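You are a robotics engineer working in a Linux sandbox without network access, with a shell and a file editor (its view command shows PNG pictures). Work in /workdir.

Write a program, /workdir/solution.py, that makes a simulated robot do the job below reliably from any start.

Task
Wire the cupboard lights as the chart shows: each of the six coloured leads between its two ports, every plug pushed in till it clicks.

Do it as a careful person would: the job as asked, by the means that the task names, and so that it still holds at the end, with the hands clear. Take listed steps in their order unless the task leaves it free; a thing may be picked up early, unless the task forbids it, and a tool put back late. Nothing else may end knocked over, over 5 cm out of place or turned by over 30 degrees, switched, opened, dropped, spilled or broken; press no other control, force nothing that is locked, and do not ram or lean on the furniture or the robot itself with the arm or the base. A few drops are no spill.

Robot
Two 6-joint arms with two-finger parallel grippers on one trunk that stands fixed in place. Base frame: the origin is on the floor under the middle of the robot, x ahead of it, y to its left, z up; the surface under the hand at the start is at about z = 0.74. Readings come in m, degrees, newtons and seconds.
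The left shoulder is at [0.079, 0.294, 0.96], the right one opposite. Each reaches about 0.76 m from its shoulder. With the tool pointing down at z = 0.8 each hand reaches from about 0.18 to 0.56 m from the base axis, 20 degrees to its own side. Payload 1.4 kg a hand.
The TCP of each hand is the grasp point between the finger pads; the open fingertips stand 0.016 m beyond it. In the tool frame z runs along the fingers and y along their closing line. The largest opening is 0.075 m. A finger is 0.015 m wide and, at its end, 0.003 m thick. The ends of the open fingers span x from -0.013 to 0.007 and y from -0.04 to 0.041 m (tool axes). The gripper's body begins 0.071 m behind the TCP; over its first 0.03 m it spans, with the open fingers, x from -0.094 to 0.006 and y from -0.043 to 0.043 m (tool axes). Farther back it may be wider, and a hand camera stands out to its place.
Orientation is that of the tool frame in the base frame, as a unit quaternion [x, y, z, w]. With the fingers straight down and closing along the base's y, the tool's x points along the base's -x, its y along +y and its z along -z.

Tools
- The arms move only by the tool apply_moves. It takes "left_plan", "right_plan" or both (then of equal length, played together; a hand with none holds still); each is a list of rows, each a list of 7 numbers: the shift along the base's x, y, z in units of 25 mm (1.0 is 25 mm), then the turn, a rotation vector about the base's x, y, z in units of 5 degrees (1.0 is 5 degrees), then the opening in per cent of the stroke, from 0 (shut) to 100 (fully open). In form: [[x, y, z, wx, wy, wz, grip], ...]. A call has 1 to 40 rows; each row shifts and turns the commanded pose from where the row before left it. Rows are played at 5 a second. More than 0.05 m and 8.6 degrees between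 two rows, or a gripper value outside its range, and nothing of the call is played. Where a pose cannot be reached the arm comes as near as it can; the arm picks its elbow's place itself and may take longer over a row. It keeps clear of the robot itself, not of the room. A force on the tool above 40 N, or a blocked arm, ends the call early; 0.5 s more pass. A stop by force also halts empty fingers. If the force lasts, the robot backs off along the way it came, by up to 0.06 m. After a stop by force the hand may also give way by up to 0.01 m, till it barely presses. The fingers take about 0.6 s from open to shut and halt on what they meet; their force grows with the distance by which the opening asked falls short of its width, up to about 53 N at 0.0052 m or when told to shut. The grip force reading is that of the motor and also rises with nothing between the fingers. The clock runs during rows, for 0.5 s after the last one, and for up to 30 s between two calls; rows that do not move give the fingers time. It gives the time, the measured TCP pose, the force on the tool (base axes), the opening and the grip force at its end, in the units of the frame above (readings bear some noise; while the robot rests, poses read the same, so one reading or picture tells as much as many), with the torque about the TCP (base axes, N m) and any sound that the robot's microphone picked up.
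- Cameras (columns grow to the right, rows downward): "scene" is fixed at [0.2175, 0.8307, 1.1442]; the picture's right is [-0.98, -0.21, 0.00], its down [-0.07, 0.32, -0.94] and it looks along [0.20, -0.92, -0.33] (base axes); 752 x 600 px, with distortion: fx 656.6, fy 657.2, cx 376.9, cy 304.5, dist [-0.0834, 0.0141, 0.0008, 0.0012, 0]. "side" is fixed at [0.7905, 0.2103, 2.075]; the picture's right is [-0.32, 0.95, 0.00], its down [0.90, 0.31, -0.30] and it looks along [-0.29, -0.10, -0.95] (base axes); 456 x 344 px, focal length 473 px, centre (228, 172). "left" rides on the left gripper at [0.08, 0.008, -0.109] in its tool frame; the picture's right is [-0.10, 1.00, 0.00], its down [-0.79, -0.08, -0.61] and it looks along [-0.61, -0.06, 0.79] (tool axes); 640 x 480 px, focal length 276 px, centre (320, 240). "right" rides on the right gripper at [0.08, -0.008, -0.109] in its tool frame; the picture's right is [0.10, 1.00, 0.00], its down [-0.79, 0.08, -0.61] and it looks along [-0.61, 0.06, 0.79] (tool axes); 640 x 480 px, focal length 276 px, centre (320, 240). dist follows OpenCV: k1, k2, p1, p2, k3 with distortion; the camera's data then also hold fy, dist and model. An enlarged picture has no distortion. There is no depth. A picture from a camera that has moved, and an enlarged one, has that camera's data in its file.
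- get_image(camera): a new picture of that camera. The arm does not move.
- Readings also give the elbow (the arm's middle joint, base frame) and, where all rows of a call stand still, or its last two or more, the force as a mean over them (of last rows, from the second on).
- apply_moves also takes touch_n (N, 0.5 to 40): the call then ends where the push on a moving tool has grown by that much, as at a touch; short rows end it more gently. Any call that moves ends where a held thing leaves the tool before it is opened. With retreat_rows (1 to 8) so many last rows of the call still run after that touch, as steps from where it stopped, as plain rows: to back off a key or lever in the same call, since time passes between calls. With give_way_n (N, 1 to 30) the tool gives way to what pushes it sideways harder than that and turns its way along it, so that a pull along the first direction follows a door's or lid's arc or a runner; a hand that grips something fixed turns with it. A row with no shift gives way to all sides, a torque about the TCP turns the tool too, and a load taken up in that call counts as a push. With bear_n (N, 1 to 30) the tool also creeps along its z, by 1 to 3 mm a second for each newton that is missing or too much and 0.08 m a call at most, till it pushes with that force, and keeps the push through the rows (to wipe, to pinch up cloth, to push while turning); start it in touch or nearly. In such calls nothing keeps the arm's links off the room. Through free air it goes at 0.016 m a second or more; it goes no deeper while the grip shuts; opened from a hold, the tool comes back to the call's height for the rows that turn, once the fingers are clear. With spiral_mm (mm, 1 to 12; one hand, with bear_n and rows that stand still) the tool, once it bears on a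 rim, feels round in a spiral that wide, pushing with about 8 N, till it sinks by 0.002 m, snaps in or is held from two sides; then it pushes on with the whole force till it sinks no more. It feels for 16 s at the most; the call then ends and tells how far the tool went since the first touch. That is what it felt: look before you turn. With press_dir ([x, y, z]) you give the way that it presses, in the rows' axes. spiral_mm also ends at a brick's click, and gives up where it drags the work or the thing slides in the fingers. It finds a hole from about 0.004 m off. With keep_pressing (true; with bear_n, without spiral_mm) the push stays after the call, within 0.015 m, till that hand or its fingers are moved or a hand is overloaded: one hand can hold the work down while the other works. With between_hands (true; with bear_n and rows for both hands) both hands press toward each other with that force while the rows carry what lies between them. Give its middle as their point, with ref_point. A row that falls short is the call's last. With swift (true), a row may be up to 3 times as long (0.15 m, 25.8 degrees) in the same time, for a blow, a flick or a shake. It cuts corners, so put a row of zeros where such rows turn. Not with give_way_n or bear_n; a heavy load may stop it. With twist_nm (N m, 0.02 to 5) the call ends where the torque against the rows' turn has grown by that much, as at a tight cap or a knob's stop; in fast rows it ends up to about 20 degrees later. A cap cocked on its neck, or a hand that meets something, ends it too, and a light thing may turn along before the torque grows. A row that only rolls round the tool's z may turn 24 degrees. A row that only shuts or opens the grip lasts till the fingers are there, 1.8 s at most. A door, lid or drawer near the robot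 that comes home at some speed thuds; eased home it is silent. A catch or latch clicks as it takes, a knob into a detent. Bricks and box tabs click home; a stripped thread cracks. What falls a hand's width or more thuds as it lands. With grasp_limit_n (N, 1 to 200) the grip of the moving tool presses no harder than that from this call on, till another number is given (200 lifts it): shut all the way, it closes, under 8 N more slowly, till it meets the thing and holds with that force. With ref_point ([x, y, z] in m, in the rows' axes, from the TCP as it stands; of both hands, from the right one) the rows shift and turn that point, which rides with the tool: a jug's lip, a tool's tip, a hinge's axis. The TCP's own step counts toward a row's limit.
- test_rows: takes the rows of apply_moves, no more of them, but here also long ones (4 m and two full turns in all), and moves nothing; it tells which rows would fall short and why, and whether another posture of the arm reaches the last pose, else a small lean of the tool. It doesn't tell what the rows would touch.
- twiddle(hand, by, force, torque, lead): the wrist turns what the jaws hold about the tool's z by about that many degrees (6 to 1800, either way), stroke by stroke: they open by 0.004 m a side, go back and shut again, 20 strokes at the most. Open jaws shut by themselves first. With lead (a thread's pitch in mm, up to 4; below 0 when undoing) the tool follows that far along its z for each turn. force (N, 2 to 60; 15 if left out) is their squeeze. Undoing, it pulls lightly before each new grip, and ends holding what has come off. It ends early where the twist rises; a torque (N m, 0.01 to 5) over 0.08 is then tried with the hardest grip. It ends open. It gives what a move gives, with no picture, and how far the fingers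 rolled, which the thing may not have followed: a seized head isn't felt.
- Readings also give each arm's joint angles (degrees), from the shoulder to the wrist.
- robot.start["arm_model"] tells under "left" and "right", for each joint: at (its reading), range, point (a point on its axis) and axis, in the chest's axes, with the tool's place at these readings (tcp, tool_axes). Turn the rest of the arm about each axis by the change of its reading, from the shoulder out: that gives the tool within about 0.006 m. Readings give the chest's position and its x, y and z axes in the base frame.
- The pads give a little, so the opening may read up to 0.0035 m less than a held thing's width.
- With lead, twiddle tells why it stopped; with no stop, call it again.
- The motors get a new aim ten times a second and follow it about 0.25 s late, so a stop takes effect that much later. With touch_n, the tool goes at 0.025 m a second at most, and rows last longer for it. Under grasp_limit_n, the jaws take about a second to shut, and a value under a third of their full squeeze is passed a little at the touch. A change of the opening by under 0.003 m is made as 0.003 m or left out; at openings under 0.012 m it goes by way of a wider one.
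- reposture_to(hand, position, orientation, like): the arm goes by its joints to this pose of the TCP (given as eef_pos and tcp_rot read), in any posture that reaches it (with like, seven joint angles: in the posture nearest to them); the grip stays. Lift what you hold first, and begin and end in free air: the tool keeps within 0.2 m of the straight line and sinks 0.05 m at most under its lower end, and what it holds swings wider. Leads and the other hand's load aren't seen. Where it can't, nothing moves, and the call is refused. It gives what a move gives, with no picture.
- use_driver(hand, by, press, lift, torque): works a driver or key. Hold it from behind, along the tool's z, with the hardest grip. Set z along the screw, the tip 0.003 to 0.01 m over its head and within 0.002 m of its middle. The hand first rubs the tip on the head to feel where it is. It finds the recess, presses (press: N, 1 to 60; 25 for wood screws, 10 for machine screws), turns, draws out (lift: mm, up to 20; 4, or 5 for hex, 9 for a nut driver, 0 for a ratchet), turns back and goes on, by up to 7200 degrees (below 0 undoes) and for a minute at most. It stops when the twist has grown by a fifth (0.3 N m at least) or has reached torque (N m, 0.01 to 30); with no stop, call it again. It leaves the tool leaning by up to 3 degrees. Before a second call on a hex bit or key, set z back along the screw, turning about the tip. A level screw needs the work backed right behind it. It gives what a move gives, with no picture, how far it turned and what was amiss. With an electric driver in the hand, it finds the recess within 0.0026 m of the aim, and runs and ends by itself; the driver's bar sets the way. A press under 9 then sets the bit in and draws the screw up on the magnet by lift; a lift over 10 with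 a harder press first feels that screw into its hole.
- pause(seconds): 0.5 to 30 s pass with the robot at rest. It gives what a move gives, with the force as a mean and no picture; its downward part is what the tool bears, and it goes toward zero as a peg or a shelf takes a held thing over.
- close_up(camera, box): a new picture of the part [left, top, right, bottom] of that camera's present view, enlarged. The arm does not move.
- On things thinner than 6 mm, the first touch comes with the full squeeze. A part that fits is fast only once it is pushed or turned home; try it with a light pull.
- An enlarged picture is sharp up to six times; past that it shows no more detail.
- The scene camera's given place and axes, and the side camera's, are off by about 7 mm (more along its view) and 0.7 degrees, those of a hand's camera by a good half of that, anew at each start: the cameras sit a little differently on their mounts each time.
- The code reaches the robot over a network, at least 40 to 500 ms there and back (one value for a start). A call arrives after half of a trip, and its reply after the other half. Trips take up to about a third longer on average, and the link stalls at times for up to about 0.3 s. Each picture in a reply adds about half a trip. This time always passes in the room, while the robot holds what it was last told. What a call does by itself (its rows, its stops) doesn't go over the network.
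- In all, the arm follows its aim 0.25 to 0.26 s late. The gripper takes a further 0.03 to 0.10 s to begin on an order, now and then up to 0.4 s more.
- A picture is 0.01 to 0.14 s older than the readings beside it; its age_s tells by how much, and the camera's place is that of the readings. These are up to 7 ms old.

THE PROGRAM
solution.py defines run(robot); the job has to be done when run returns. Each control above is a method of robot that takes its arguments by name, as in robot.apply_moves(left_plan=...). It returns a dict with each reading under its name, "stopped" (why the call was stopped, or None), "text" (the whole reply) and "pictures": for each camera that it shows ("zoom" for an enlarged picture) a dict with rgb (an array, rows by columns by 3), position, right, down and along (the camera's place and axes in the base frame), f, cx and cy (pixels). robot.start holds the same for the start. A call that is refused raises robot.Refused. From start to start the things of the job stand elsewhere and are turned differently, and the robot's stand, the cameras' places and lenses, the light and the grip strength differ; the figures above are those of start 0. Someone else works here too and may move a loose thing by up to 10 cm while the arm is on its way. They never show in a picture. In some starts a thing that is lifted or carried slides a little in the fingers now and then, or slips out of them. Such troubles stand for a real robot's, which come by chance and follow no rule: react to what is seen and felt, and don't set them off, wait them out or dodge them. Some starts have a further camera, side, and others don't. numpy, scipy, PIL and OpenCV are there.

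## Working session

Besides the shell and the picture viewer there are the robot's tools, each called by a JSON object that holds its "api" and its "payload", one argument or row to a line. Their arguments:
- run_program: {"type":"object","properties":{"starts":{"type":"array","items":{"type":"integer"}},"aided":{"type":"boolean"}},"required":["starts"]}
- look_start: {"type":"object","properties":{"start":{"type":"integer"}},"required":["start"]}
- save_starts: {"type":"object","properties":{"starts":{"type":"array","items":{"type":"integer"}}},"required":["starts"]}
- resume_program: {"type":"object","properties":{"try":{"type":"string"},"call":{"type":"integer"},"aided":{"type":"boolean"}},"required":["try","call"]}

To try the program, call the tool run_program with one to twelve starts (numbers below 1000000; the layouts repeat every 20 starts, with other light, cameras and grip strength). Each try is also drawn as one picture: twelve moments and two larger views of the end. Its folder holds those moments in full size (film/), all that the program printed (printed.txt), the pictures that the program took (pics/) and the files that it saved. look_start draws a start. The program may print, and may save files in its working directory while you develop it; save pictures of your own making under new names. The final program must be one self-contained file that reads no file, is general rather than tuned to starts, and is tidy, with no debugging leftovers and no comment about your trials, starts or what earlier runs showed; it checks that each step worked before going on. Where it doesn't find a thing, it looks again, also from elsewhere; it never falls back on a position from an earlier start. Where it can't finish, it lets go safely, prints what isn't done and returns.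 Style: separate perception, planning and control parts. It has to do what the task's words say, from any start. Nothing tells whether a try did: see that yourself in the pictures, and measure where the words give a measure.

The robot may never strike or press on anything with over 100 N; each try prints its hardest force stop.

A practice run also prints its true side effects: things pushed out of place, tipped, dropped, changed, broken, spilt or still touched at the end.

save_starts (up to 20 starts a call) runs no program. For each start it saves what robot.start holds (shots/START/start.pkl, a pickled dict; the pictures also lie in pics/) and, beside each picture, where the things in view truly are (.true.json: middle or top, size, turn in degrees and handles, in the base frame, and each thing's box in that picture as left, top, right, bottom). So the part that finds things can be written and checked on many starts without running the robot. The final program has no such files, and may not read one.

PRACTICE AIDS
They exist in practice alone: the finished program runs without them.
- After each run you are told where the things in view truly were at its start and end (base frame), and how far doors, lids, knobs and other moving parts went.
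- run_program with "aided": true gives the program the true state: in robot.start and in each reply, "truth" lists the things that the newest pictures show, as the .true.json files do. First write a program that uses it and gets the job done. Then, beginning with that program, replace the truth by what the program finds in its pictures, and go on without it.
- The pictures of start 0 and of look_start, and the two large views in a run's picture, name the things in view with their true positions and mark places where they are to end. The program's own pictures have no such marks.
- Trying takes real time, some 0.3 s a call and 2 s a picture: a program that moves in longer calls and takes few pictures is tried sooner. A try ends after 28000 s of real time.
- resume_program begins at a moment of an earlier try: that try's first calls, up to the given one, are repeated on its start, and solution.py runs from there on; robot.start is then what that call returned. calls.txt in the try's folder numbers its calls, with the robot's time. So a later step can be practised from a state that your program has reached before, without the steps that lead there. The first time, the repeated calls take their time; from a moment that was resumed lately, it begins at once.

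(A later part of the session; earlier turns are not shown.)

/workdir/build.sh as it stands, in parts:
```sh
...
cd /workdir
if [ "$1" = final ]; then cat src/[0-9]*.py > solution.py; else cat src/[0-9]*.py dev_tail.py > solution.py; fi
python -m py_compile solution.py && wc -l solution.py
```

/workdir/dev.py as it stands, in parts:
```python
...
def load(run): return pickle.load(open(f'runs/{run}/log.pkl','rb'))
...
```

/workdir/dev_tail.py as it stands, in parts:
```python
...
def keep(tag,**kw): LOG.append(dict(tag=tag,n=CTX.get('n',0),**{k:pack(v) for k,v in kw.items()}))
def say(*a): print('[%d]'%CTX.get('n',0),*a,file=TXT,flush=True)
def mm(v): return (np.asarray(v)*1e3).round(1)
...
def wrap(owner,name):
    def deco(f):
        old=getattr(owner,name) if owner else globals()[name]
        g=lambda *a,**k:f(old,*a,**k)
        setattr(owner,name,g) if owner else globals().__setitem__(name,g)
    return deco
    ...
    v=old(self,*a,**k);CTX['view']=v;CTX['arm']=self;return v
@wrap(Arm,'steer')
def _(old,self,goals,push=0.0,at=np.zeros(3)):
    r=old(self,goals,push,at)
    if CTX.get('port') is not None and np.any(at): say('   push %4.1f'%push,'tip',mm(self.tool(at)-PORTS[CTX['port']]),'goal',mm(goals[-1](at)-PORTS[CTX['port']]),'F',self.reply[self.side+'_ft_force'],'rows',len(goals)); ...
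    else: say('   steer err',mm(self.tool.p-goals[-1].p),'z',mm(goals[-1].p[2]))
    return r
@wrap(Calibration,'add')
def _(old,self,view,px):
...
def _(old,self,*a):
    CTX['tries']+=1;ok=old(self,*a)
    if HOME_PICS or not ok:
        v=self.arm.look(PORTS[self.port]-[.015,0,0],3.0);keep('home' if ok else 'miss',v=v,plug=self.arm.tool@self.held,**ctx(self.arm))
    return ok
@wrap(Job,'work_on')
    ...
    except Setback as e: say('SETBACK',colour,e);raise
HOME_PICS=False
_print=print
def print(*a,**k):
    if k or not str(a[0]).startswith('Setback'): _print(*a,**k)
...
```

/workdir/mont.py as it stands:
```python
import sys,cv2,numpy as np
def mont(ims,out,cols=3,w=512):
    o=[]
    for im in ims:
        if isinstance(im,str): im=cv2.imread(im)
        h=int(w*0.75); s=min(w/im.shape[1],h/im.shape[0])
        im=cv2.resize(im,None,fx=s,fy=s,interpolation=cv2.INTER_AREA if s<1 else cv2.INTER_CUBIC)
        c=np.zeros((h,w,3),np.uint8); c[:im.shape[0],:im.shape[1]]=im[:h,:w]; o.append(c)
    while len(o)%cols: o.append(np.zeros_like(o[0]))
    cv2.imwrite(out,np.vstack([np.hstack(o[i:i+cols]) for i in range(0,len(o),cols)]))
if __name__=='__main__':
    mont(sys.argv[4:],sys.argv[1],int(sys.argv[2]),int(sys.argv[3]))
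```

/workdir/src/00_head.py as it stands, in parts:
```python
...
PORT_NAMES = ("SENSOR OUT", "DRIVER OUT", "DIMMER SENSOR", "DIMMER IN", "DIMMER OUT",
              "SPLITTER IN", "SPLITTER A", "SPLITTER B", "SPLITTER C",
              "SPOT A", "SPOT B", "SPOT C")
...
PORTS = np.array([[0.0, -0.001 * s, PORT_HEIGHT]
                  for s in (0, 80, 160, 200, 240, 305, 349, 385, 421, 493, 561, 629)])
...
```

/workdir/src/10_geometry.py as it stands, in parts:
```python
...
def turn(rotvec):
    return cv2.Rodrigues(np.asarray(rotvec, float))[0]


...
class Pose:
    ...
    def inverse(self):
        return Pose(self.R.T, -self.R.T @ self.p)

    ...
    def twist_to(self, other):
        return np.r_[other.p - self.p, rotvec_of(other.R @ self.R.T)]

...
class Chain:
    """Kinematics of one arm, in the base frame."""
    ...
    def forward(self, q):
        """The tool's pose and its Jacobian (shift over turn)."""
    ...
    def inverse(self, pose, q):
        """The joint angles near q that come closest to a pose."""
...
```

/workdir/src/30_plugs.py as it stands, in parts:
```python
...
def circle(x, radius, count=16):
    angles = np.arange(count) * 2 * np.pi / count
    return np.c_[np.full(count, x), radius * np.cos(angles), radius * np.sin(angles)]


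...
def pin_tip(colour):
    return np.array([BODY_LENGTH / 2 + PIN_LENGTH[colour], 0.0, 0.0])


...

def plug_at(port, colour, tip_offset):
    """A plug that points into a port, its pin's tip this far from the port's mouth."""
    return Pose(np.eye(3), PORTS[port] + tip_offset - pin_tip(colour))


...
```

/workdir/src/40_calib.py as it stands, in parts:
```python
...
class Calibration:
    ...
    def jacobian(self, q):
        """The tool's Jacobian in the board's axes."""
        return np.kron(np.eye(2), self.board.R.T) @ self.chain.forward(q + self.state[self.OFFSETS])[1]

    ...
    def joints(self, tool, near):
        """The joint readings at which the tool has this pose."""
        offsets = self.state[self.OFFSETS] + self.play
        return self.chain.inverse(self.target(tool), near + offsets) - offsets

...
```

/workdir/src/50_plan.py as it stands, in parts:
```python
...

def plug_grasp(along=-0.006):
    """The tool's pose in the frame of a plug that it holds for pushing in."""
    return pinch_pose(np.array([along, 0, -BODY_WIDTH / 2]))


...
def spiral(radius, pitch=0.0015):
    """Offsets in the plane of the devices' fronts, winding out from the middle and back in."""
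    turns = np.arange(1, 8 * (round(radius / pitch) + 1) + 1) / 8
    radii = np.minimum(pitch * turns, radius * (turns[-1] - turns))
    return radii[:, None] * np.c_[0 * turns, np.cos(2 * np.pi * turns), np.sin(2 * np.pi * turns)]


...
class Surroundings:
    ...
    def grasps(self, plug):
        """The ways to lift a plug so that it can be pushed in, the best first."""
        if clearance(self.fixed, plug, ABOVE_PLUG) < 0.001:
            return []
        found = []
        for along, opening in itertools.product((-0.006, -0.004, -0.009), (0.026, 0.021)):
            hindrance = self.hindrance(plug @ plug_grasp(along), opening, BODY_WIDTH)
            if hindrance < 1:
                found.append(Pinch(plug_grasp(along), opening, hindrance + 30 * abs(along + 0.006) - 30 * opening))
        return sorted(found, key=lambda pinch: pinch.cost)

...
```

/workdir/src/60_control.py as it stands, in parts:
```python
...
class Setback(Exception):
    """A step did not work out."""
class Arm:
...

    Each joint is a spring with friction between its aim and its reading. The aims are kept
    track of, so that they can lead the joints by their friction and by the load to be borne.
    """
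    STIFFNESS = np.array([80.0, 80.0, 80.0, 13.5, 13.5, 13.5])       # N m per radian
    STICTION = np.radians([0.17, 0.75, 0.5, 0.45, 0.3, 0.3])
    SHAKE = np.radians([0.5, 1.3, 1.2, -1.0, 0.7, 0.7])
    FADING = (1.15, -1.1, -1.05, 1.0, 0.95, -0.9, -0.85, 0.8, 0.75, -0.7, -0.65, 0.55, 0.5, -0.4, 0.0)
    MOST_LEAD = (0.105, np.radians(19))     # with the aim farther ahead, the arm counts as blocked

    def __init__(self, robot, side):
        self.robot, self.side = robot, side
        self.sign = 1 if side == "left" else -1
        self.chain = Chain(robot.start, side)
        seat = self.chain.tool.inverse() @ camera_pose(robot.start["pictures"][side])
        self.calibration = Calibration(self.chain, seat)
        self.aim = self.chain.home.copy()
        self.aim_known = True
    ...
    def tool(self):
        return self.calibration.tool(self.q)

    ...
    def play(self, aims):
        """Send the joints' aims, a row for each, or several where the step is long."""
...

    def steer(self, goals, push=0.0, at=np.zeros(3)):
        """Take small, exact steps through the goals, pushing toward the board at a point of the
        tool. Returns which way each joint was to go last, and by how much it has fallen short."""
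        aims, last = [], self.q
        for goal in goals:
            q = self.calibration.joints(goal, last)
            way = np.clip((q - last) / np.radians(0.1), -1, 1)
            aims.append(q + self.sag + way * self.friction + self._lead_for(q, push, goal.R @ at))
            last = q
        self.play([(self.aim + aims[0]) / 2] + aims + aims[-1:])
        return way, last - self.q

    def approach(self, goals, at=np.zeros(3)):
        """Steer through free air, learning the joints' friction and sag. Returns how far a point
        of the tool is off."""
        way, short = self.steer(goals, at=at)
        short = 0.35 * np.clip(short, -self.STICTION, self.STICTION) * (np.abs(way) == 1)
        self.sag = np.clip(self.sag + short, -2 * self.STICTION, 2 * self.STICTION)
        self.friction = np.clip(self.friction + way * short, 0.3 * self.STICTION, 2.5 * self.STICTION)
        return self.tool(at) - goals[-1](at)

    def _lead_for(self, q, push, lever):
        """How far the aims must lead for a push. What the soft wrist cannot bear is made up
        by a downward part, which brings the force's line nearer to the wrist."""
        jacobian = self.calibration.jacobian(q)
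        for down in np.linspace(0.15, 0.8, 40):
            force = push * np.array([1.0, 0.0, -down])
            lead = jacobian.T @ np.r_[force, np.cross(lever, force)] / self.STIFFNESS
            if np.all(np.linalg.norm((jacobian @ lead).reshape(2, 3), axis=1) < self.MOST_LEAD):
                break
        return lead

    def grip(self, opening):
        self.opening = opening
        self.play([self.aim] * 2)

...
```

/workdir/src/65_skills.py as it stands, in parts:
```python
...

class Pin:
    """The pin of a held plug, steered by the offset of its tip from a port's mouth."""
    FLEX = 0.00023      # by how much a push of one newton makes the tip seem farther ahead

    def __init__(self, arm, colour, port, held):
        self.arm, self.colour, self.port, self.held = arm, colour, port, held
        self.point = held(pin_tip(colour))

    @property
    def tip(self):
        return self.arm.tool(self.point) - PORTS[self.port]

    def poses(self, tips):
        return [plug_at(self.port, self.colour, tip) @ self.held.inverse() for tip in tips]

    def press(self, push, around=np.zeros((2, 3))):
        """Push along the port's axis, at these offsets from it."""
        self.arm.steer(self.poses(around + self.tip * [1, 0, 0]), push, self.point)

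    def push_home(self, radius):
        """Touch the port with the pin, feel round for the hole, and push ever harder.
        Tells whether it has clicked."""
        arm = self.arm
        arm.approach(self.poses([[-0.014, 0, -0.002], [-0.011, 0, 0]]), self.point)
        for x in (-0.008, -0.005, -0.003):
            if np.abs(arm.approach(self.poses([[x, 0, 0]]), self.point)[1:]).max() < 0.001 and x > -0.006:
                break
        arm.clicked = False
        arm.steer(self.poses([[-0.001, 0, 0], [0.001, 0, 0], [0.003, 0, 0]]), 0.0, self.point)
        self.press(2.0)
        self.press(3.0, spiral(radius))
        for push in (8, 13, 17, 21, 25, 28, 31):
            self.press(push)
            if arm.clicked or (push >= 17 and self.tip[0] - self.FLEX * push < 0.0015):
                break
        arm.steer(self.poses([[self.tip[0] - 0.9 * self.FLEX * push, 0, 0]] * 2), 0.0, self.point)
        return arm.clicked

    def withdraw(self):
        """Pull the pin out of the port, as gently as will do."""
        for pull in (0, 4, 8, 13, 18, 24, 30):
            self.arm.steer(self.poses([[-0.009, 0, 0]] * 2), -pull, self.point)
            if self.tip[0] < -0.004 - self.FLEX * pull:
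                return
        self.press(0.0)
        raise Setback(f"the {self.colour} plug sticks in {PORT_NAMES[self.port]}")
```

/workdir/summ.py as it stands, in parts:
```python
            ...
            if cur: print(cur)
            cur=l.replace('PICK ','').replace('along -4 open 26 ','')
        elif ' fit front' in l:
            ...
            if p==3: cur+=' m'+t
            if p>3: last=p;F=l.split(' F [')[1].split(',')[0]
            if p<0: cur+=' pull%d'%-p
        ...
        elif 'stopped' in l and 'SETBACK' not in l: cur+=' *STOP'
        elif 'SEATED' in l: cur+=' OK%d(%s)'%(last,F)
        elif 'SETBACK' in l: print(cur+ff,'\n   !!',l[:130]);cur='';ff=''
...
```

```bash
cd /workdir && for s in 0 5; do echo == $s; grep -h "RESULT\|PICK\|stopped\|TEXT" runs/015_start$s/log.txt | cut -c1-600; done
```

```text
== 0
[25] PICK green 6 0.023864865
[43] RESULT bearlead m click False tip [ 6.1 -1.7  0.2] rot [-0.  -0.1 -0.3] F [1.0, 2.4, -0.5] stopped False
[45] RESULT bearlead 13 click False tip [10.7 -2.4  0.9] rot [ 0.2 -0.5 -0.6] F [-13.3, -1.8, 0.1] stopped False
[45] RESULT lead 105.7 19.8
[46] TEXT time: 69.6 | right_ft_force: [-22.3, -5.2, 1.1] | right_mean force: [-25.03, -6.29, 0.95] | right_ft_torque: [0.01, -0.01, -0.04] | right_finger_gap: 0.012 | right_grasp_force: 53.2 | right joints allow a turn about the tool's z of: [90.0, -150.0] dt 1.8
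[46] RESULT bearlead 17 click False tip [14.3 -3.1  0.8] rot [-0.6  2.1 -0.2] F [-22.3, -5.2, 1.1] stopped False
[46] RESULT lead 122.9 26.1
[47] TEXT time: 71.5 | right_ft_force: [-28.9, -6.6, 2.8] | right_mean force: [-32.36, -7.16, 4.0] | right_ft_torque: [0.01, -0.17, -0.09] | right_finger_gap: 0.012 | right_grasp_force: 53.4 | right joints allow a turn about the tool's z of: [90.0, -140.0] dt 1.9
[47] RESULT bearlead 20 click False tip [16.4 -3.2  0.7] rot [-1.3  4.1  0.3] F [-28.9, -6.6, 2.8] stopped False
[47] RESULT lead 140.4 31.9
[48]    * stopped in row 6 (right hand): the force on the tool passed its limit at 40 N (the readings are from after the stop); the commanded pose is now the me
[48] TEXT time: 73.3 | right_ft_force: [-6.5, -3.6, -4.3] | right_mean force: [-38.01, -9.71, 4.61] | right_ft_torque: [-0.11, 0.05, 0.05] | right_finger_gap: 0.012 | right_grasp_force: 53.4 | right joints allow a turn about the tool's z of: [90.0, -150.0] | stops so far: 1, the hardest at 40 N | stopped in row 6 (right hand): the force on the tool passed its limit at 40 N (the readings are from after the stop); the commanded pose is now the measured one dt 1.8
[48] RESULT bearlead 23 click False tip [10.2 -2.3 -0.5] rot [-1.6  7.7  1.4] F [-6.5, -3.6, -4.3] stopped True
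[49] RESULT bearlead rest click False tip [ 9.4 -1.1 -0.1] rot [-0.9 -0.5 -0.5] F [0.7, 2.9, 3.6] stopped False
[64] RESULT swift m click False tip [ 6.6 -0.8  0.8] rot [0.2 0.  0.2] F [0.8, 2.2, -1.8] stopped False
[66] RESULT swift 13 click False tip [10.7 -1.6  1.2] rot [ 0.  -0.2 -0.4] F [-9.7, 0.9, 1.2] stopped False
[66] RESULT lead 105.6 20.0
[67] TEXT time: 108.0 | right_ft_force: [-17.7, -2.1, -1.6] | right_mean force: [-16.95, -1.78, -1.18] | right_ft_torque: [-0.01, -0.04, -0.07] | right_finger_gap: 0.012 | right_grasp_force: 53.0 | right joints allow a turn about the tool's z of: [90.0, -150.0] | stops so far: 1, the hardest at 40 N dt 1.8
[67] RESULT swift 17 click False tip [13.1 -2.1  1.6] rot [ 0.3 -0.2 -0.5] F [-17.7, -2.1, -1.6] stopped False
[67] RESULT lead 124.0 23.5
[68] TEXT time: 109.9 | right_ft_force: [-19.4, -1.5, -2.4] | right_mean force: [-19.13, -1.54, -2.39] | right_ft_torque: [-0.07, 0.13, 0.0] | right_finger_gap: 0.012 | right_grasp_force: 52.4 | right joints allow a turn about the tool's z of: [90.0, -150.0] | stops so far: 1, the hardest at 40 N dt 1.9
[68] RESULT swift 20 click False tip [14.1 -2.7  1.8] rot [ 0.7  0.5 -0.4] F [-19.4, -1.5, -2.4] stopped False
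[68] RESULT lead 142.1 27.7
[69] TEXT time: 111.8 | right_ft_force: [-22.8, -2.5, -1.2] | right_mean force: [-23.82, -2.7, -1.64] | right_ft_torque: [0.01, 0.04, -0.06] | right_finger_gap: 0.012 | right_grasp_force: 53.2 | right joints allow a turn about the tool's z of: [90.0, -150.0] | stops so far: 1, the hardest at 40 N dt 1.9
[69] RESULT swift 23 click False tip [15.2 -2.7  2. ] rot [ 0.8  0.6 -0.3] F [-22.8, -2.5, -1.2] stopped False
[69] RESULT lead 160.5 31.4
[70]    * stopped in row 6 (right hand): the arm was blocked; the commanded pose is now the measured one
[70] TEXT time: 114.2 | right_ft_force: [-2.3, -1.5, -4.3] | right_mean force: [-25.89, -2.34, -1.71] | right_ft_torque: [-0.07, 0.19, 0.11] | right_finger_gap: 0.012 | right_grasp_force: 52.6 | right joints allow a turn about the tool's z of: [90.0, -150.0] | stops so far: 2, the hardest at 40 N | stopped in row 6 (right hand): the arm was blocked; the commanded pose is now the measured one dt 2.4
[70] RESULT swift 26 click False tip [ 9.4 -1.1  0.4] rot [1.4 2.  0.6] F [-2.3, -1.5, -4.3] stopped True
[71] RESULT swift rest click False tip [ 9.2 -0.3  0.1] rot [-0.4 -0.2 -0.3] F [-4.2, -1.7, 2.0] stopped False
[85] RESULT bearpure m click False tip [ 8.1 -1.1  0.1] rot [ 0.4 -0.1 -0.3] F [0.5, 1.5, -1.7] stopped False
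[86] TEXT time: 144.8 | right_ft_force: [-15.9, -5.2, 5.8] | right_mean force: [-15.8, -6.55, 3.34] | right_ft_torque: [0.07, -0.23, -0.1] | right_finger_gap: 0.012 | right_grasp_force: 53.2 | right joints allow a turn about the tool's z of: [90.0, -150.0] | stops so far: 2, the hardest at 40 N dt 2.7
[86] RESULT bearpure 15 click False tip [11.9 -1.2 -1.1] rot [-2.9  5.9  1.7] F [-15.9, -5.2, 5.8] stopped False
[87] TEXT time: 147.4 | right_ft_force: [-20.4, -3.3, 11.5] | right_mean force: [-26.34, -8.53, 9.02] | right_ft_torque: [0.02, -0.27, -0.12] | right_finger_gap: 0.012 | right_grasp_force: 52.8 | right joints allow a turn about the tool's z of: [90.0, -140.0] | stops so far: 2, the hardest at 40 N dt 2.6
[87] RESULT bearpure 25 click False tip [16.1  0.  -1.9] rot [-5.3 14.4  3.6] F [-20.4, -3.3, 11.5] stopped False
[88] RESULT bearpure rest click False tip [16.7  0.9 -1.9] rot [-5.5 15.2  4.1] F [-14.4, 0.0, 13.6] stopped False
[96] RESULT bearpure setback the green plug sticks in SPLITTER A
== 5
[24] PICK purple 8 0.061312437
[42] RESULT bearlead m click False tip [ 3.8 -1.2  1. ] rot [-0.1 -0.  -0.3] F [-1.2, 1.2, -0.1] stopped False
[44] RESULT bearlead 13 click False tip [ 7.8 -1.1  1.9] rot [-0.2 -0.5 -0.4] F [-10.6, 1.1, -0.8] stopped False
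[44] RESULT lead 122.8 22.6
[45] TEXT time: 66.5 | right_ft_force: [-20.3, -0.8, 2.0] | right_mean force: [-22.93, -0.66, 1.93] | right_ft_torque: [0.01, 0.0, -0.07] | right_finger_gap: 0.012 | right_grasp_force: 51.2 | right joints allow a turn about the tool's z of: [110.0, -130.0] dt 1.8
[45] RESULT bearlead 17 click False tip [10.7 -1.   2.4] rot [-0.3  2.  -0.4] F [-20.3, -0.8, 2.0] stopped False
[45] RESULT lead 142.5 29.1
[46] TEXT time: 68.4 | right_ft_force: [-25.9, -0.5, 4.2] | right_mean force: [-26.24, -0.92, 5.06] | right_ft_torque: [0.02, -0.14, -0.1] | right_finger_gap: 0.012 | right_grasp_force: 51.3 | right joints allow a turn about the tool's z of: [110.0, -130.0] dt 1.9
[46] RESULT bearlead 20 click False tip [14.5 -0.6  2.5] rot [-0.7  3.3 -0.3] F [-25.9, -0.5, 4.2] stopped False
[46] RESULT lead 163.0 34.5
[47]    * stopped in row 6 (right hand): the arm was blocked; the commanded pose is now the measured one
[47] TEXT time: 70.7 | right_ft_force: [-1.2, -0.1, -1.6] | right_mean force: [-29.5, -0.61, 5.25] | right_ft_torque: [-0.11, -0.03, 0.02] | right_finger_gap: 0.012 | right_grasp_force: 50.9 | right joints allow a turn about the tool's z of: [110.0, -130.0] | heard: snap | stops so far: 1 | stopped in row 6 (right hand): the arm was blocked; the commanded pose is now the measured one dt 2.3
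[47] RESULT bearlead 23 click True tip [10.2 -1.3  0.2] rot [-0.8  5.8 -0. ] F [-1.2, -0.1, -1.6] stopped True
[48] RESULT bearlead rest click True tip [10.3  0.3  0.6] rot [ 0.2 -0.1  0.1] F [0.6, -0.1, 2.9] stopped False
[63] RESULT swift m click False tip [ 2.2 -1.   0.9] rot [-0.  -0.1 -0.1] F [-1.0, 0.9, -0.9] stopped False
[65] RESULT swift 13 click False tip [ 6.  -0.9  2. ] rot [ 0.  -0.4 -0.2] F [-12.1, 0.1, -0.4] stopped False
[65] RESULT lead 122.4 22.7
[66] TEXT time: 104.7 | right_ft_force: [-14.2, 0.0, -3.6] | right_mean force: [-15.25, -0.17, -5.14] | right_ft_torque: [-0.01, 0.16, 0.0] | right_finger_gap: 0.012 | right_grasp_force: 51.5 | right joints allow a turn about the tool's z of: [110.0, -130.0] | stops so far: 1 dt 2.1
[66] RESULT swift 17 click False tip [ 7.2 -0.9  2.7] rot [ 0.2 -0.4 -0.3] F [-14.2, 0.0, -3.6] stopped False
[66] RESULT lead 143.4 26.8
[67]    * stopped in row 6 (right hand): the arm was blocked; the commanded pose is now the measured one
[67] TEXT time: 107.0 | right_ft_force: [0.8, -0.7, -3.4] | right_mean force: [-18.31, -0.36, -2.48] | right_ft_torque: [-0.04, 0.26, 0.03] | right_finger_gap: 0.012 | right_grasp_force: 50.8 | right joints allow a turn about the tool's z of: [110.0, -130.0] | stops so far: 2 | stopped in row 6 (right hand): the arm was blocked; the commanded pose is now the measured one dt 2.3
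[67] RESULT swift 20 click False tip [ 3.7 -0.8  0.7] rot [-0.  1.  0.] F [0.8, -0.7, -3.4] stopped True
[68] RESULT swift rest click False tip [ 3.7 -0.1  0.3] rot [ 0.2 -0.6 -0. ] F [-1.0, -1.1, 3.4] stopped False
[80] RESULT bearpure m click False tip [ 1.5 -1.1  1. ] rot [-0.1 -0.  -0.2] F [-1.8, 1.0, -0.8] stopped False
[81] TEXT time: 133.1 | right_ft_force: [-16.3, -0.2, 11.3] | right_mean force: [-15.71, -0.47, 7.8] | right_ft_torque: [0.01, -0.39, -0.06] | right_finger_gap: 0.012 | right_grasp_force: 51.1 | right joints allow a turn about the tool's z of: [110.0, -130.0] | stops so far: 2 dt 2.6
[81] RESULT bearpure 15 click False tip [ 5.1 -1.   1.2] rot [-0.6  5.3  0.4] F [-16.3, -0.2, 11.3] stopped False
[82] TEXT time: 135.7 | right_ft_force: [-25.8, -0.6, 18.5] | right_mean force: [-24.68, -0.61, 17.7] | right_ft_torque: [-0.03, -0.63, -0.12] | right_finger_gap: 0.012 | right_grasp_force: 50.9 | right joints allow a turn about the tool's z of: [110.0, -130.0] | stops so far: 2 dt 2.6
[82] RESULT bearpure 25 click False tip [ 7.7 -1.1 -0.6] rot [-1.3 12.9  0.7] F [-25.8, -0.6, 18.5] stopped False
[83] RESULT bearpure rest click False tip [ 7.1 -1.2 -1.1] rot [-1.3 13.5  0.7] F [-22.1, -0.3, 21.7] stopped False
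[91] RESULT bearpure setback the purple plug sticks in SPLITTER C
```

```bash
cd /workdir && cat dev.py | head -60; grep -c "was blocked" runs/*/log.txt runs/*/printed.txt 2>/dev/null | grep -v ":0"; sed -n 40,50p runs/015_start0/calls.txt | cut -c1-300; cat shots/0/*scene*.true.json 2>/dev/null | head -c 1200; ls shots/0 shots/0/pics 2>/dev/null
```

```text
import pickle,time,sys,glob,json
exec(''.join(open(f).read() for f in sorted(glob.glob('src/[0-9]*.py'))))
from mont import mont
np.set_printoptions(precision=4,suppress=True,linewidth=200)
def campose(p): return Pose(turn(rotvec_of(np.array([p['right'],p['down'],p['along']]).T)),np.array(p['position']))
def draw_plug(im,view,pose,col=(255,255,255),k=1,colour=None):
    for pts in (BODY_POINTS,SLEEVE_POINTS):
        h=cv2.convexHull(np.round((view.project(pose(pts))*k-0.5)*16).astype(np.int32));cv2.polylines(im,[h],True,col,1,cv2.LINE_AA,4)
    if colour:
        t=view.project(pose(pin_tip(colour)-[PIN_RADIUS[colour],0,0]))*k-0.5;r=PIN_RADIUS[colour]*view.f*k/np.linalg.norm(pose(pin_tip(colour))-view.pose.p)
        cv2.circle(im,(int(t[0]*16),int(t[1]*16)),int(r*16),col,1,cv2.LINE_AA,4)
def mkview(d): return View(d['rgb'],d['f'],d['centre'],d['q'],Pose(*d['pose']))
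def mkview(d):
    rgb=d['rgb'] if d['rgb'].ndim==3 else cv2.imdecode(d['rgb'],1)
    return View(rgb,d['f'],d['centre'],d['q'],Pose(*d['pose']))
def load(run): return pickle.load(open(f'runs/{run}/log.pkl','rb'))
def topview(v,y0=0.13,y1=-0.77,x0=0.06,x1=-0.3,step=0.001):
    x,y=np.meshgrid(np.arange(x0,x1,-step),np.arange(y0,y1,-step),indexing='ij');P=np.stack([x,y,0*x+0.005],-1)
    im=sample(v.rgb,v.project(P),outside=0)[...,::-1].copy();f=lambda p:(int((y0-p[1])/step),int((x0-p[0])/step))
    return im,f
def bright(im): return np.clip((im/255.)**0.7*255,0,255).astype(np.uint8)
runs/011_start0/log.txt:2
runs/013_start3/log.txt:2
runs/013_start6/log.txt:2
runs/014_start0/log.txt:4
runs/014_start11/log.txt:6
runs/014_start3/log.txt:4
runs/014_start5/log.txt:4
runs/014_start6/log.txt:10
runs/014_start8/log.txt:4
runs/015_start0/log.txt:2
runs/015_start5/log.txt:4
runs/009_start0/printed.txt:1
runs/009_start3/printed.txt:1
runs/011_start0/printed.txt:1
runs/013_start3/printed.txt:1
runs/013_start6/printed.txt:1
40 55.7 s apply_moves
41 57.4 s apply_moves
42 58.9 s apply_moves
43 64.8 s apply_moves
44 66.3 s apply_moves
45 67.8 s apply_moves
46 69.6 s apply_moves
47 71.5 s apply_moves
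48 73.3 s apply_moves
49 74.8 s apply_moves
50 76.2 s apply_moves
shots/0:
pics
start.pkl

shots/0/pics:
000_left.json
000_left.png
000_left.true.json
000_right.json
000_right.png
000_right.true.json
000_scene.json
000_scene.png
000_scene.true.json
000_side.json
000_side.png
000_side.true.json
```

```bash
cd /workdir && head -c 900 shots/0/pics/000_scene.true.json; echo; cat > t_block.py <<'EOF'
from dev import *
import re
for run in sorted(glob.glob('runs/01[1345]_*')):
    run=run[5:];s=int(run.split('start')[1])
    try: L=load(run)
    except Exception as e: continue
    st=pickle.load(open(f'shots/{s}/start.pkl','rb'));ch={k:Chain(st,k) for k in('left','right')}
    blocked={int(re.match(r'\[(\d+)\]',l).group(1)):l for l in open(f'runs/{run}/log.txt') if '* stopped' in l and 'blocked' in l}
    best=None;pt=0
    for r in L:
        if r['tag']!='call': continue
        c=ch[r['side']];dt=r['time']-pt;pt=r['time']
        b=r['n'] in blocked
        q=r['q0'] if b else r['q']
        tw=np.array([c.forward(q)[0].twist_to(c.forward(a)[0]) for a in r['aims']]) if b else np.array([c.forward(q)[0].twist_to(c.forward(r['aims'][-1])[0])])
        d=np.linalg.norm(tw[:,:3],axis=1)*1e3;a=np.degrees(np.linalg.norm(tw[:,3:],axis=1))
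        if b: print(run,r['n'],'BLOCK',blocked[r['n']].split('in ')[1][:6],'of',len(d),'max d %.0f a %.1f'%(d.max(),a.max()),'last %.0f %.1f'%(d[-1],a[-1]),np.degrees(r['aims'][-1]-q).round(1),'dt %.1f'%dt)
        elif best is None or d[0]>best[0]: best=(d[0],a[0],np.degrees(r['aims'][-1]-q).round(1),dt,len(r['aims']))
    print(run,'  ok max %.0f %.1f'%best[:2],best[2:])
EOF
python t_block.py
```

```text
{"time_s": 0.0, "things": [{"name": "red lead", "centre": [0.323, 0.278, 0.743], "corners": [[0.403, 0.327, 0.746], [0.253, 0.284, 0.742], [0.257, 0.243, 0.742], [0.416, 0.268, 0.746]], "top_z": 0.747, "box": [288, 478, 457, 523]}, {"name": "red plug", "centre": [0.424, 0.331, 0.746], "size": [0.013, 0.013, 0.048], "yaw": -77.0, "tilt": 90, "foot_top_z": [0.74, 0.753], "box": [239, 507, 289, 525]}, {"name": "red plug", "centre": [0.437, 0.273, 0.746], "size": [0.013, 0.013, 0.048], "yaw": -77.0, "tilt": 90, "foot_top_z": [0.74, 0.753], "box": [249, 472, 295, 488]}, {"name": "black lead", "centre": [0.36, 0.193, 0.744], "corners": [[0.447, 0.223, 0.746], [0.292, 0.214, 0.742], [0.292, 0.17, 0.743], [0.449, 0.165, 0.746]], "top_z": 0.747, "box": [281, 427, 432, 473]}, {"name": "black plug", "centre": [0.471, 0.224, 0.746], "size": [0.013, 0.013, 0.052], "yaw": -88.0, "tilt": 90, "foot_top_Traceback (most recent call last):
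  File "/workdir/t_block.py", line 12, in <module>
    c=ch[r['side']];dt=r['time']-pt;pt=r['time']
                       ~^^^^^^^^
KeyError: 'time'
```

```bash
cd /workdir && sed -i "s/dt=r\['time'\]-pt;pt=r\['time'\]/dt=r.get('time',0)-pt;pt=r.get('time',0)/" t_block.py && python t_block.py
```

```text
011_start0 227 BLOCK row 4  of 4 max d 99 a 18.1 last 99 18.1 [  0.1  -0.6  -4.8 -12.6   0.2   0.3] dt 0.0
011_start0   ok max 98 18.9 (array([ -0.4,  -1.2,  -3.3, -14.4,   0.9,  -0.2]), 0, 4)
011_start3   ok max 99 18.5 (array([  1.1,  -1. ,  -4. , -13.3,  -1.9,   0.1]), 0, 4)
011_start5   ok max 8 0.5 (array([ 0.6,  1.2,  0.2, -0.8,  0.7,  0.5]), 0, 8)
011_start6   ok max 7 0.6 (array([ 0.4,  1.4, -0.7, -0.2,  0.8,  0.8]), 0, 6)
013_start0   ok max 103 19.9 (array([ -0.5,  -0.7,  -3.8, -15.3,   1. ,   0.1]), 1.5, 4)
013_start3 129 BLOCK row 4  of 4 max d 98 a 17.8 last 98 17.8 [ -2.6  -0.5  -4.6 -11.6   4.4  -0.4] dt 2.0
013_start3   ok max 107 21.7 (array([ 3.4, -0.4,  3.5, 17.6, -4.4,  0.2]), 1.5999999999999943, 4)
013_start5   ok max 105 22.0 (array([  0.2,   3.6,  -4.1, -21.5,  -0.2,  -0. ]), 1.0, 4)
013_start6 706 BLOCK row 4  of 4 max d 99 a 18.7 last 99 18.7 [ -0.   -0.6  -4.1 -14.1  -0.8  -0. ] dt 2.0
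013_start6   ok max 102 19.2 (array([  0.2,  -0.8,  -4.2, -14.1,  -0.6,  -0.1]), 1.400000000000034, 4)
014_start0 183 BLOCK row 9  of 9 max d 104 a 20.7 last 103 19.9 [ -3.   -1.8  -2.6 -13.9   6.6  -0.8] dt 2.9
014_start0 240 BLOCK row 9  of 9 max d 96 a 18.6 last 95 18.1 [ -2.9  -2.1  -2.2 -12.4   5.1  -0.3] dt 3.0
014_start0   ok max 109 21.8 (array([ 6.4, -4.1,  2.5, 19.2, -9. ,  0.2]), 1.3000000000000114, 4)
014_start11 164 BLOCK row 4  of 4 max d 100 a 19.2 last 100 19.2 [ -2.   -1.2  -4.2 -12.7   4.9  -0.1] dt 2.1
014_start11 177 BLOCK row 4  of 4 max d 100 a 19.0 last 100 19.0 [ -2.1  -1.4  -4.2 -12.9   3.6  -0.2] dt 2.0
014_start11 188 BLOCK row 9  of 9 max d 72 a 14.4 last 71 13.9 [ -1.7  -1.9  -1.7 -10.    2.7  -0.5] dt 3.0
014_start11   ok max 101 21.1 (array([ 3.1, -0.9,  3.4, 17.5, -4.7,  0. ]), 1.5, 4)
014_start3 164 BLOCK row 9  of 9 max d 95 a 19.4 last 94 18.3 [ -1.9  -1.7  -2.6 -13.5   3.4  -0.5] dt 3.0
014_start3 219 BLOCK row 9  of 9 max d 89 a 16.8 last 88 15.8 [-1.5 -2.  -3.5 -9.8  3.3 -0.2] dt 3.0
014_start3   ok max 107 22.0 (array([ 4.5, -5. ,  3.4, 21.9, -6.2,  0.5]), 1.2000000000000455, 4)
014_start5 180 BLOCK row 9  of 9 max d 101 a 21.3 last 100 19.7 [ -0.6  -1.5  -3.4 -14.7   1.7  -0.3] dt 2.9
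014_start5 241 BLOCK row 9  of 9 max d 101 a 21.7 last 100 20.1 [ -0.7  -1.7  -2.8 -15.5   1.1  -0.1] dt 2.9
014_start5   ok max 102 22.0 (array([ -1.1,   3.4,  -3.4, -21.8,   2.4,  -0.1]), 1.400000000000034, 4)
014_start6 170 BLOCK row 9  of 9 max d 85 a 17.2 last 84 16.4 [ -1.7  -1.4  -2.8 -11.7   3.   -0.1] dt 2.9
014_start6 223 BLOCK row 9  of 9 max d 87 a 17.6 last 86 17.0 [ -1.9  -2.   -2.2 -12.4   2.9  -0.4] dt 2.9
014_start6 284 BLOCK row 4  of 4 max d 92 a 17.7 last 92 17.7 [ -1.6  -1.3  -3.7 -12.    3.8   0.1] dt 1.9
014_start6 298 BLOCK row 4  of 4 max d 100 a 19.9 last 100 19.9 [ -2.   -0.8  -3.8 -14.5   4.2   0.1] dt 2.0
014_start6 311 BLOCK row 4  of 4 max d 94 a 18.6 last 94 18.6 [ -1.8  -1.2  -3.4 -13.4   3.5  -0. ] dt 1.9
014_start6   ok max 106 21.9 (array([ 4.5, -4.5,  3.2, 21.3, -7.1,  0.6]), 1.1999999999999886, 4)
014_start8 157 BLOCK row 9  of 9 max d 93 a 19.2 last 92 18.0 [ -0.2  -1.6  -2.9 -13.5  -0.9  -0.3] dt 3.0
014_start8 216 BLOCK row 9  of 9 max d 94 a 19.2 last 94 18.0 [  0.2  -2.   -3.1 -12.9  -0.4  -0.1] dt 3.0
014_start8   ok max 102 20.5 (array([-0.5, -2.6,  4.1, 18.9,  1.1,  0. ]), 1.5, 4)
015_start0   ok max 114 5.8 (array([  8.4, -15.8,  30.8, -10.6,  -2.3,   6.1]), 1.5, 4)
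015_start5   ok max 108 7.0 (array([ 2. , -5.9, 21.1, -8.1,  0.5,  1.7]), 1.4000000000000057, 4)
```

```bash
cd /workdir && cp -r src src_old_0030 && python - <<'EOF'
import re
p='src/60_control.py';s=open(p).read()
s=s.replace('''    MOST_LEAD = (0.105, np.radians(19))     # with the aim farther ahead, the arm counts as blocked
''','')
old=s[s.index('    def steer(self'):s.index('    def approach(self')]
new='''    def steer(self, goals, forces=np.zeros(3), at=np.zeros(3)):
        """Take small, exact steps through the goals, with a force for each at a point of the tool.
        Returns which way each joint was to go last, and by how much it has fallen short."""
        aims, last = [], self.q
        for goal, force in zip(goals, np.broadcast_to(forces, (len(goals), 3))):
            q = self.calibration.joints(goal, last)
            way = np.clip((q - last) / np.radians(0.1), -1, 1)
            torques = self.calibration.jacobian(q).T @ np.r_[force, np.cross(goal.R @ at, force)]
            aims.append(q + self.sag + way * self.friction + torques / self.STIFFNESS)
            last = q
        self.play([(self.aim + aims[0]) / 2] + aims + aims[-1:])
        return way, last - self.q

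'''
s=s.replace(old,new)
old=s[s.index('    def _lead_for(self'):s.index('    def grip(self')]
s=s.replace(old,'')
open(p,'w').write(s)

p='src/65_skills.py';s=open(p).read()
old=s[s.index('class Pin:'):]
new='''class Pin:
    """The pin of a held plug, steered by the offset of its tip from a port's mouth."""
    INWARD = np.array([1.0, 0.0, -0.1])
    LEAN, SWAY = 0.0, 0.0
    PUSHES = (10, 13, 16, 19, 22, 25, 28, 31)

    def __init__(self, arm, colour, port, held):
        self.arm, self.port, self.held = arm, port, held
        self.colour, self.point = colour, held(pin_tip(colour))

    @property
    def tip(self):
        return self.arm.tool(self.point) - PORTS[self.port]

    def poses(self, tips, leans=np.zeros(3)):
        return [plug_at(self.port, self.colour, tip, lean) @ self.held.inverse()
                for tip, lean in zip(tips, np.broadcast_to(leans, (len(tips), 3)))]

    def press(self, push, around=np.zeros((2, 3))):
        """Push lightly along the port's axis, at these offsets from it."""
        self.arm.steer(self.poses(around + self.tip * [1, 0, 0]), push * self.INWARD, self.point)

    def shove(self, push):
        """Build up a push, or a pull, wiggle the plug under it, and ease off again."""
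        shares = np.r_[0.3, 0.6, 0.8, np.ones(8), 0.7, 0.4, 0.15, 0.0]
        wiggle = np.vstack([np.zeros((4, 3)), circle(0.0, 1.0, 6), np.zeros((5, 3))])
        self.arm.steer(self.poses([self.tip * [1, 0, 0]] * len(shares), np.radians(self.LEAN) * wiggle),
                       push * shares[:, None] * (self.INWARD + self.SWAY * wiggle), self.point)

    def push_home(self, radius):
        """Touch the port with the pin, feel round for the hole, and push ever harder.
        Tells whether it has clicked."""
        arm = self.arm
        arm.approach(self.poses([[-0.014, 0, -0.002], [-0.011, 0, 0]]), self.point)
        for x in (-0.008, -0.005, -0.003):
            if np.abs(arm.approach(self.poses([[x, 0, 0]]), self.point)[1:]).max() < 0.001 and x > -0.006:
                break
        arm.clicked = False
        arm.steer(self.poses([[-0.001, 0, 0], [0.001, 0, 0], [0.003, 0, 0]]), at=self.point)
        self.press(2.0)
        self.press(3.0, spiral(radius))
        for push in self.PUSHES:
            self.shove(push)
            if arm.clicked or (push >= 16 and self.tip[0] < 0.0015):
                break
        return arm.clicked

    def withdraw(self):
        """Pull the pin out of the port, as gently as will do."""
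        for pull in (0, 3, 6, 10, 14, 18):
            if pull < 8:
                self.arm.steer(self.poses([[-0.009, 0, 0]] * 2), -pull * self.INWARD, self.point)
            else:
                self.shove(-pull)
            if self.tip[0] < -0.004:
                return
        raise Setback(f"the {self.colour} plug sticks in {PORT_NAMES[self.port]}")
'''
s=s.replace(old,new)
open(p,'w').write(s)

p='src/30_plugs.py';s=open(p).read()
s=s.replace('''def plug_at(port, colour, tip_offset):
    """A plug that points into a port, its pin's tip this far from the port's mouth."""
    return Pose(np.eye(3), PORTS[port] + tip_offset - pin_tip(colour))
''','''def plug_at(port, colour, tip_offset, lean=np.zeros(3)):
    """A plug that points into a port, its pin's tip this far from the port's mouth."""
    return Pose(turn(lean), PORTS[port] + tip_offset - turn(lean) @ pin_tip(colour))
''')
open(p,'w').write(s)

p='src/50_plan.py';s=open(p).read()
s=s.replace('def plug_grasp(along=-0.006):','def plug_grasp(along=-0.009):')
s=s.replace('itertools.product((-0.006, -0.004, -0.009), (0.026, 0.021))','itertools.product((-0.009, -0.006, -0.011), (0.026, 0.021))').replace('30 * abs(along + 0.006)','30 * abs(along + 0.009)')
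open(p,'w').write(s)

p='dev_tail.py';s=open(p).read()
old=s[s.index("@wrap(Arm,'steer')"):s.index("@wrap(Calibration,'add')")]
new='''@wrap(Arm,'steer')
def _(old,self,goals,forces=np.zeros(3),at=np.zeros(3)):
    r=old(self,goals,forces,at);fx=np.atleast_2d(forces)[:,0];push=fx[np.abs(fx).argmax()]
    if CTX.get('port') is not None and np.any(at): say('   push %4.1f'%push,'tip',mm(self.tool(at)-PORTS[CTX['port']]),'goal',mm(goals[-1](at)-PORTS[CTX['port']]),'F',self.reply[self.side+'_ft_force'],'rows',len(goals));keep('push',push=push,tip=self.tool(at)-PORTS[CTX['port']],clicked=self.clicked,port=CTX['port'],rows=len(goals),F=self.reply[self.side+'_ft_force'],variant=CTX.get('variant'))
    else: say('   steer err',mm(self.tool.p-goals[-1].p),'z',mm(goals[-1].p[2]))
    return r
'''
s=s.replace(old,new)
s=s.replace("CTX['tries']+=1;ok=old(self,*a)","""CTX['tries']+=1
    if VARIANTS:
        CTX['k']=CTX.get('k',-1)+1;CTX['variant'],Pin.LEAN,Pin.SWAY=VARIANTS[CTX['k']%len(VARIANTS)];say('NOTE',CTX['variant'])
    ok=old(self,*a)""")
s=s.replace("HOME_PICS=False","HOME_PICS=False;VARIANTS=[('plain',0,0),('lean',2.0,0),('sway',0,.15)]")
open(p,'w').write(s)

p='summ.py';s=open(p).read()
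s=s.replace("if p>3: last=p;F=l.split(' F [')[1].split(',')[0]","if p>3: last=p;cur+=' '+t.strip('[').split()[0]")
s=s.replace("cur+=' OK%d(%s)'%(last,F)","cur+=' OK%d'%last").replace("along -4 open 26 ","along -9 open 26 ")
open(p,'w').write(s)
EOF
./build.sh
```

```text
1695 solution.py
```

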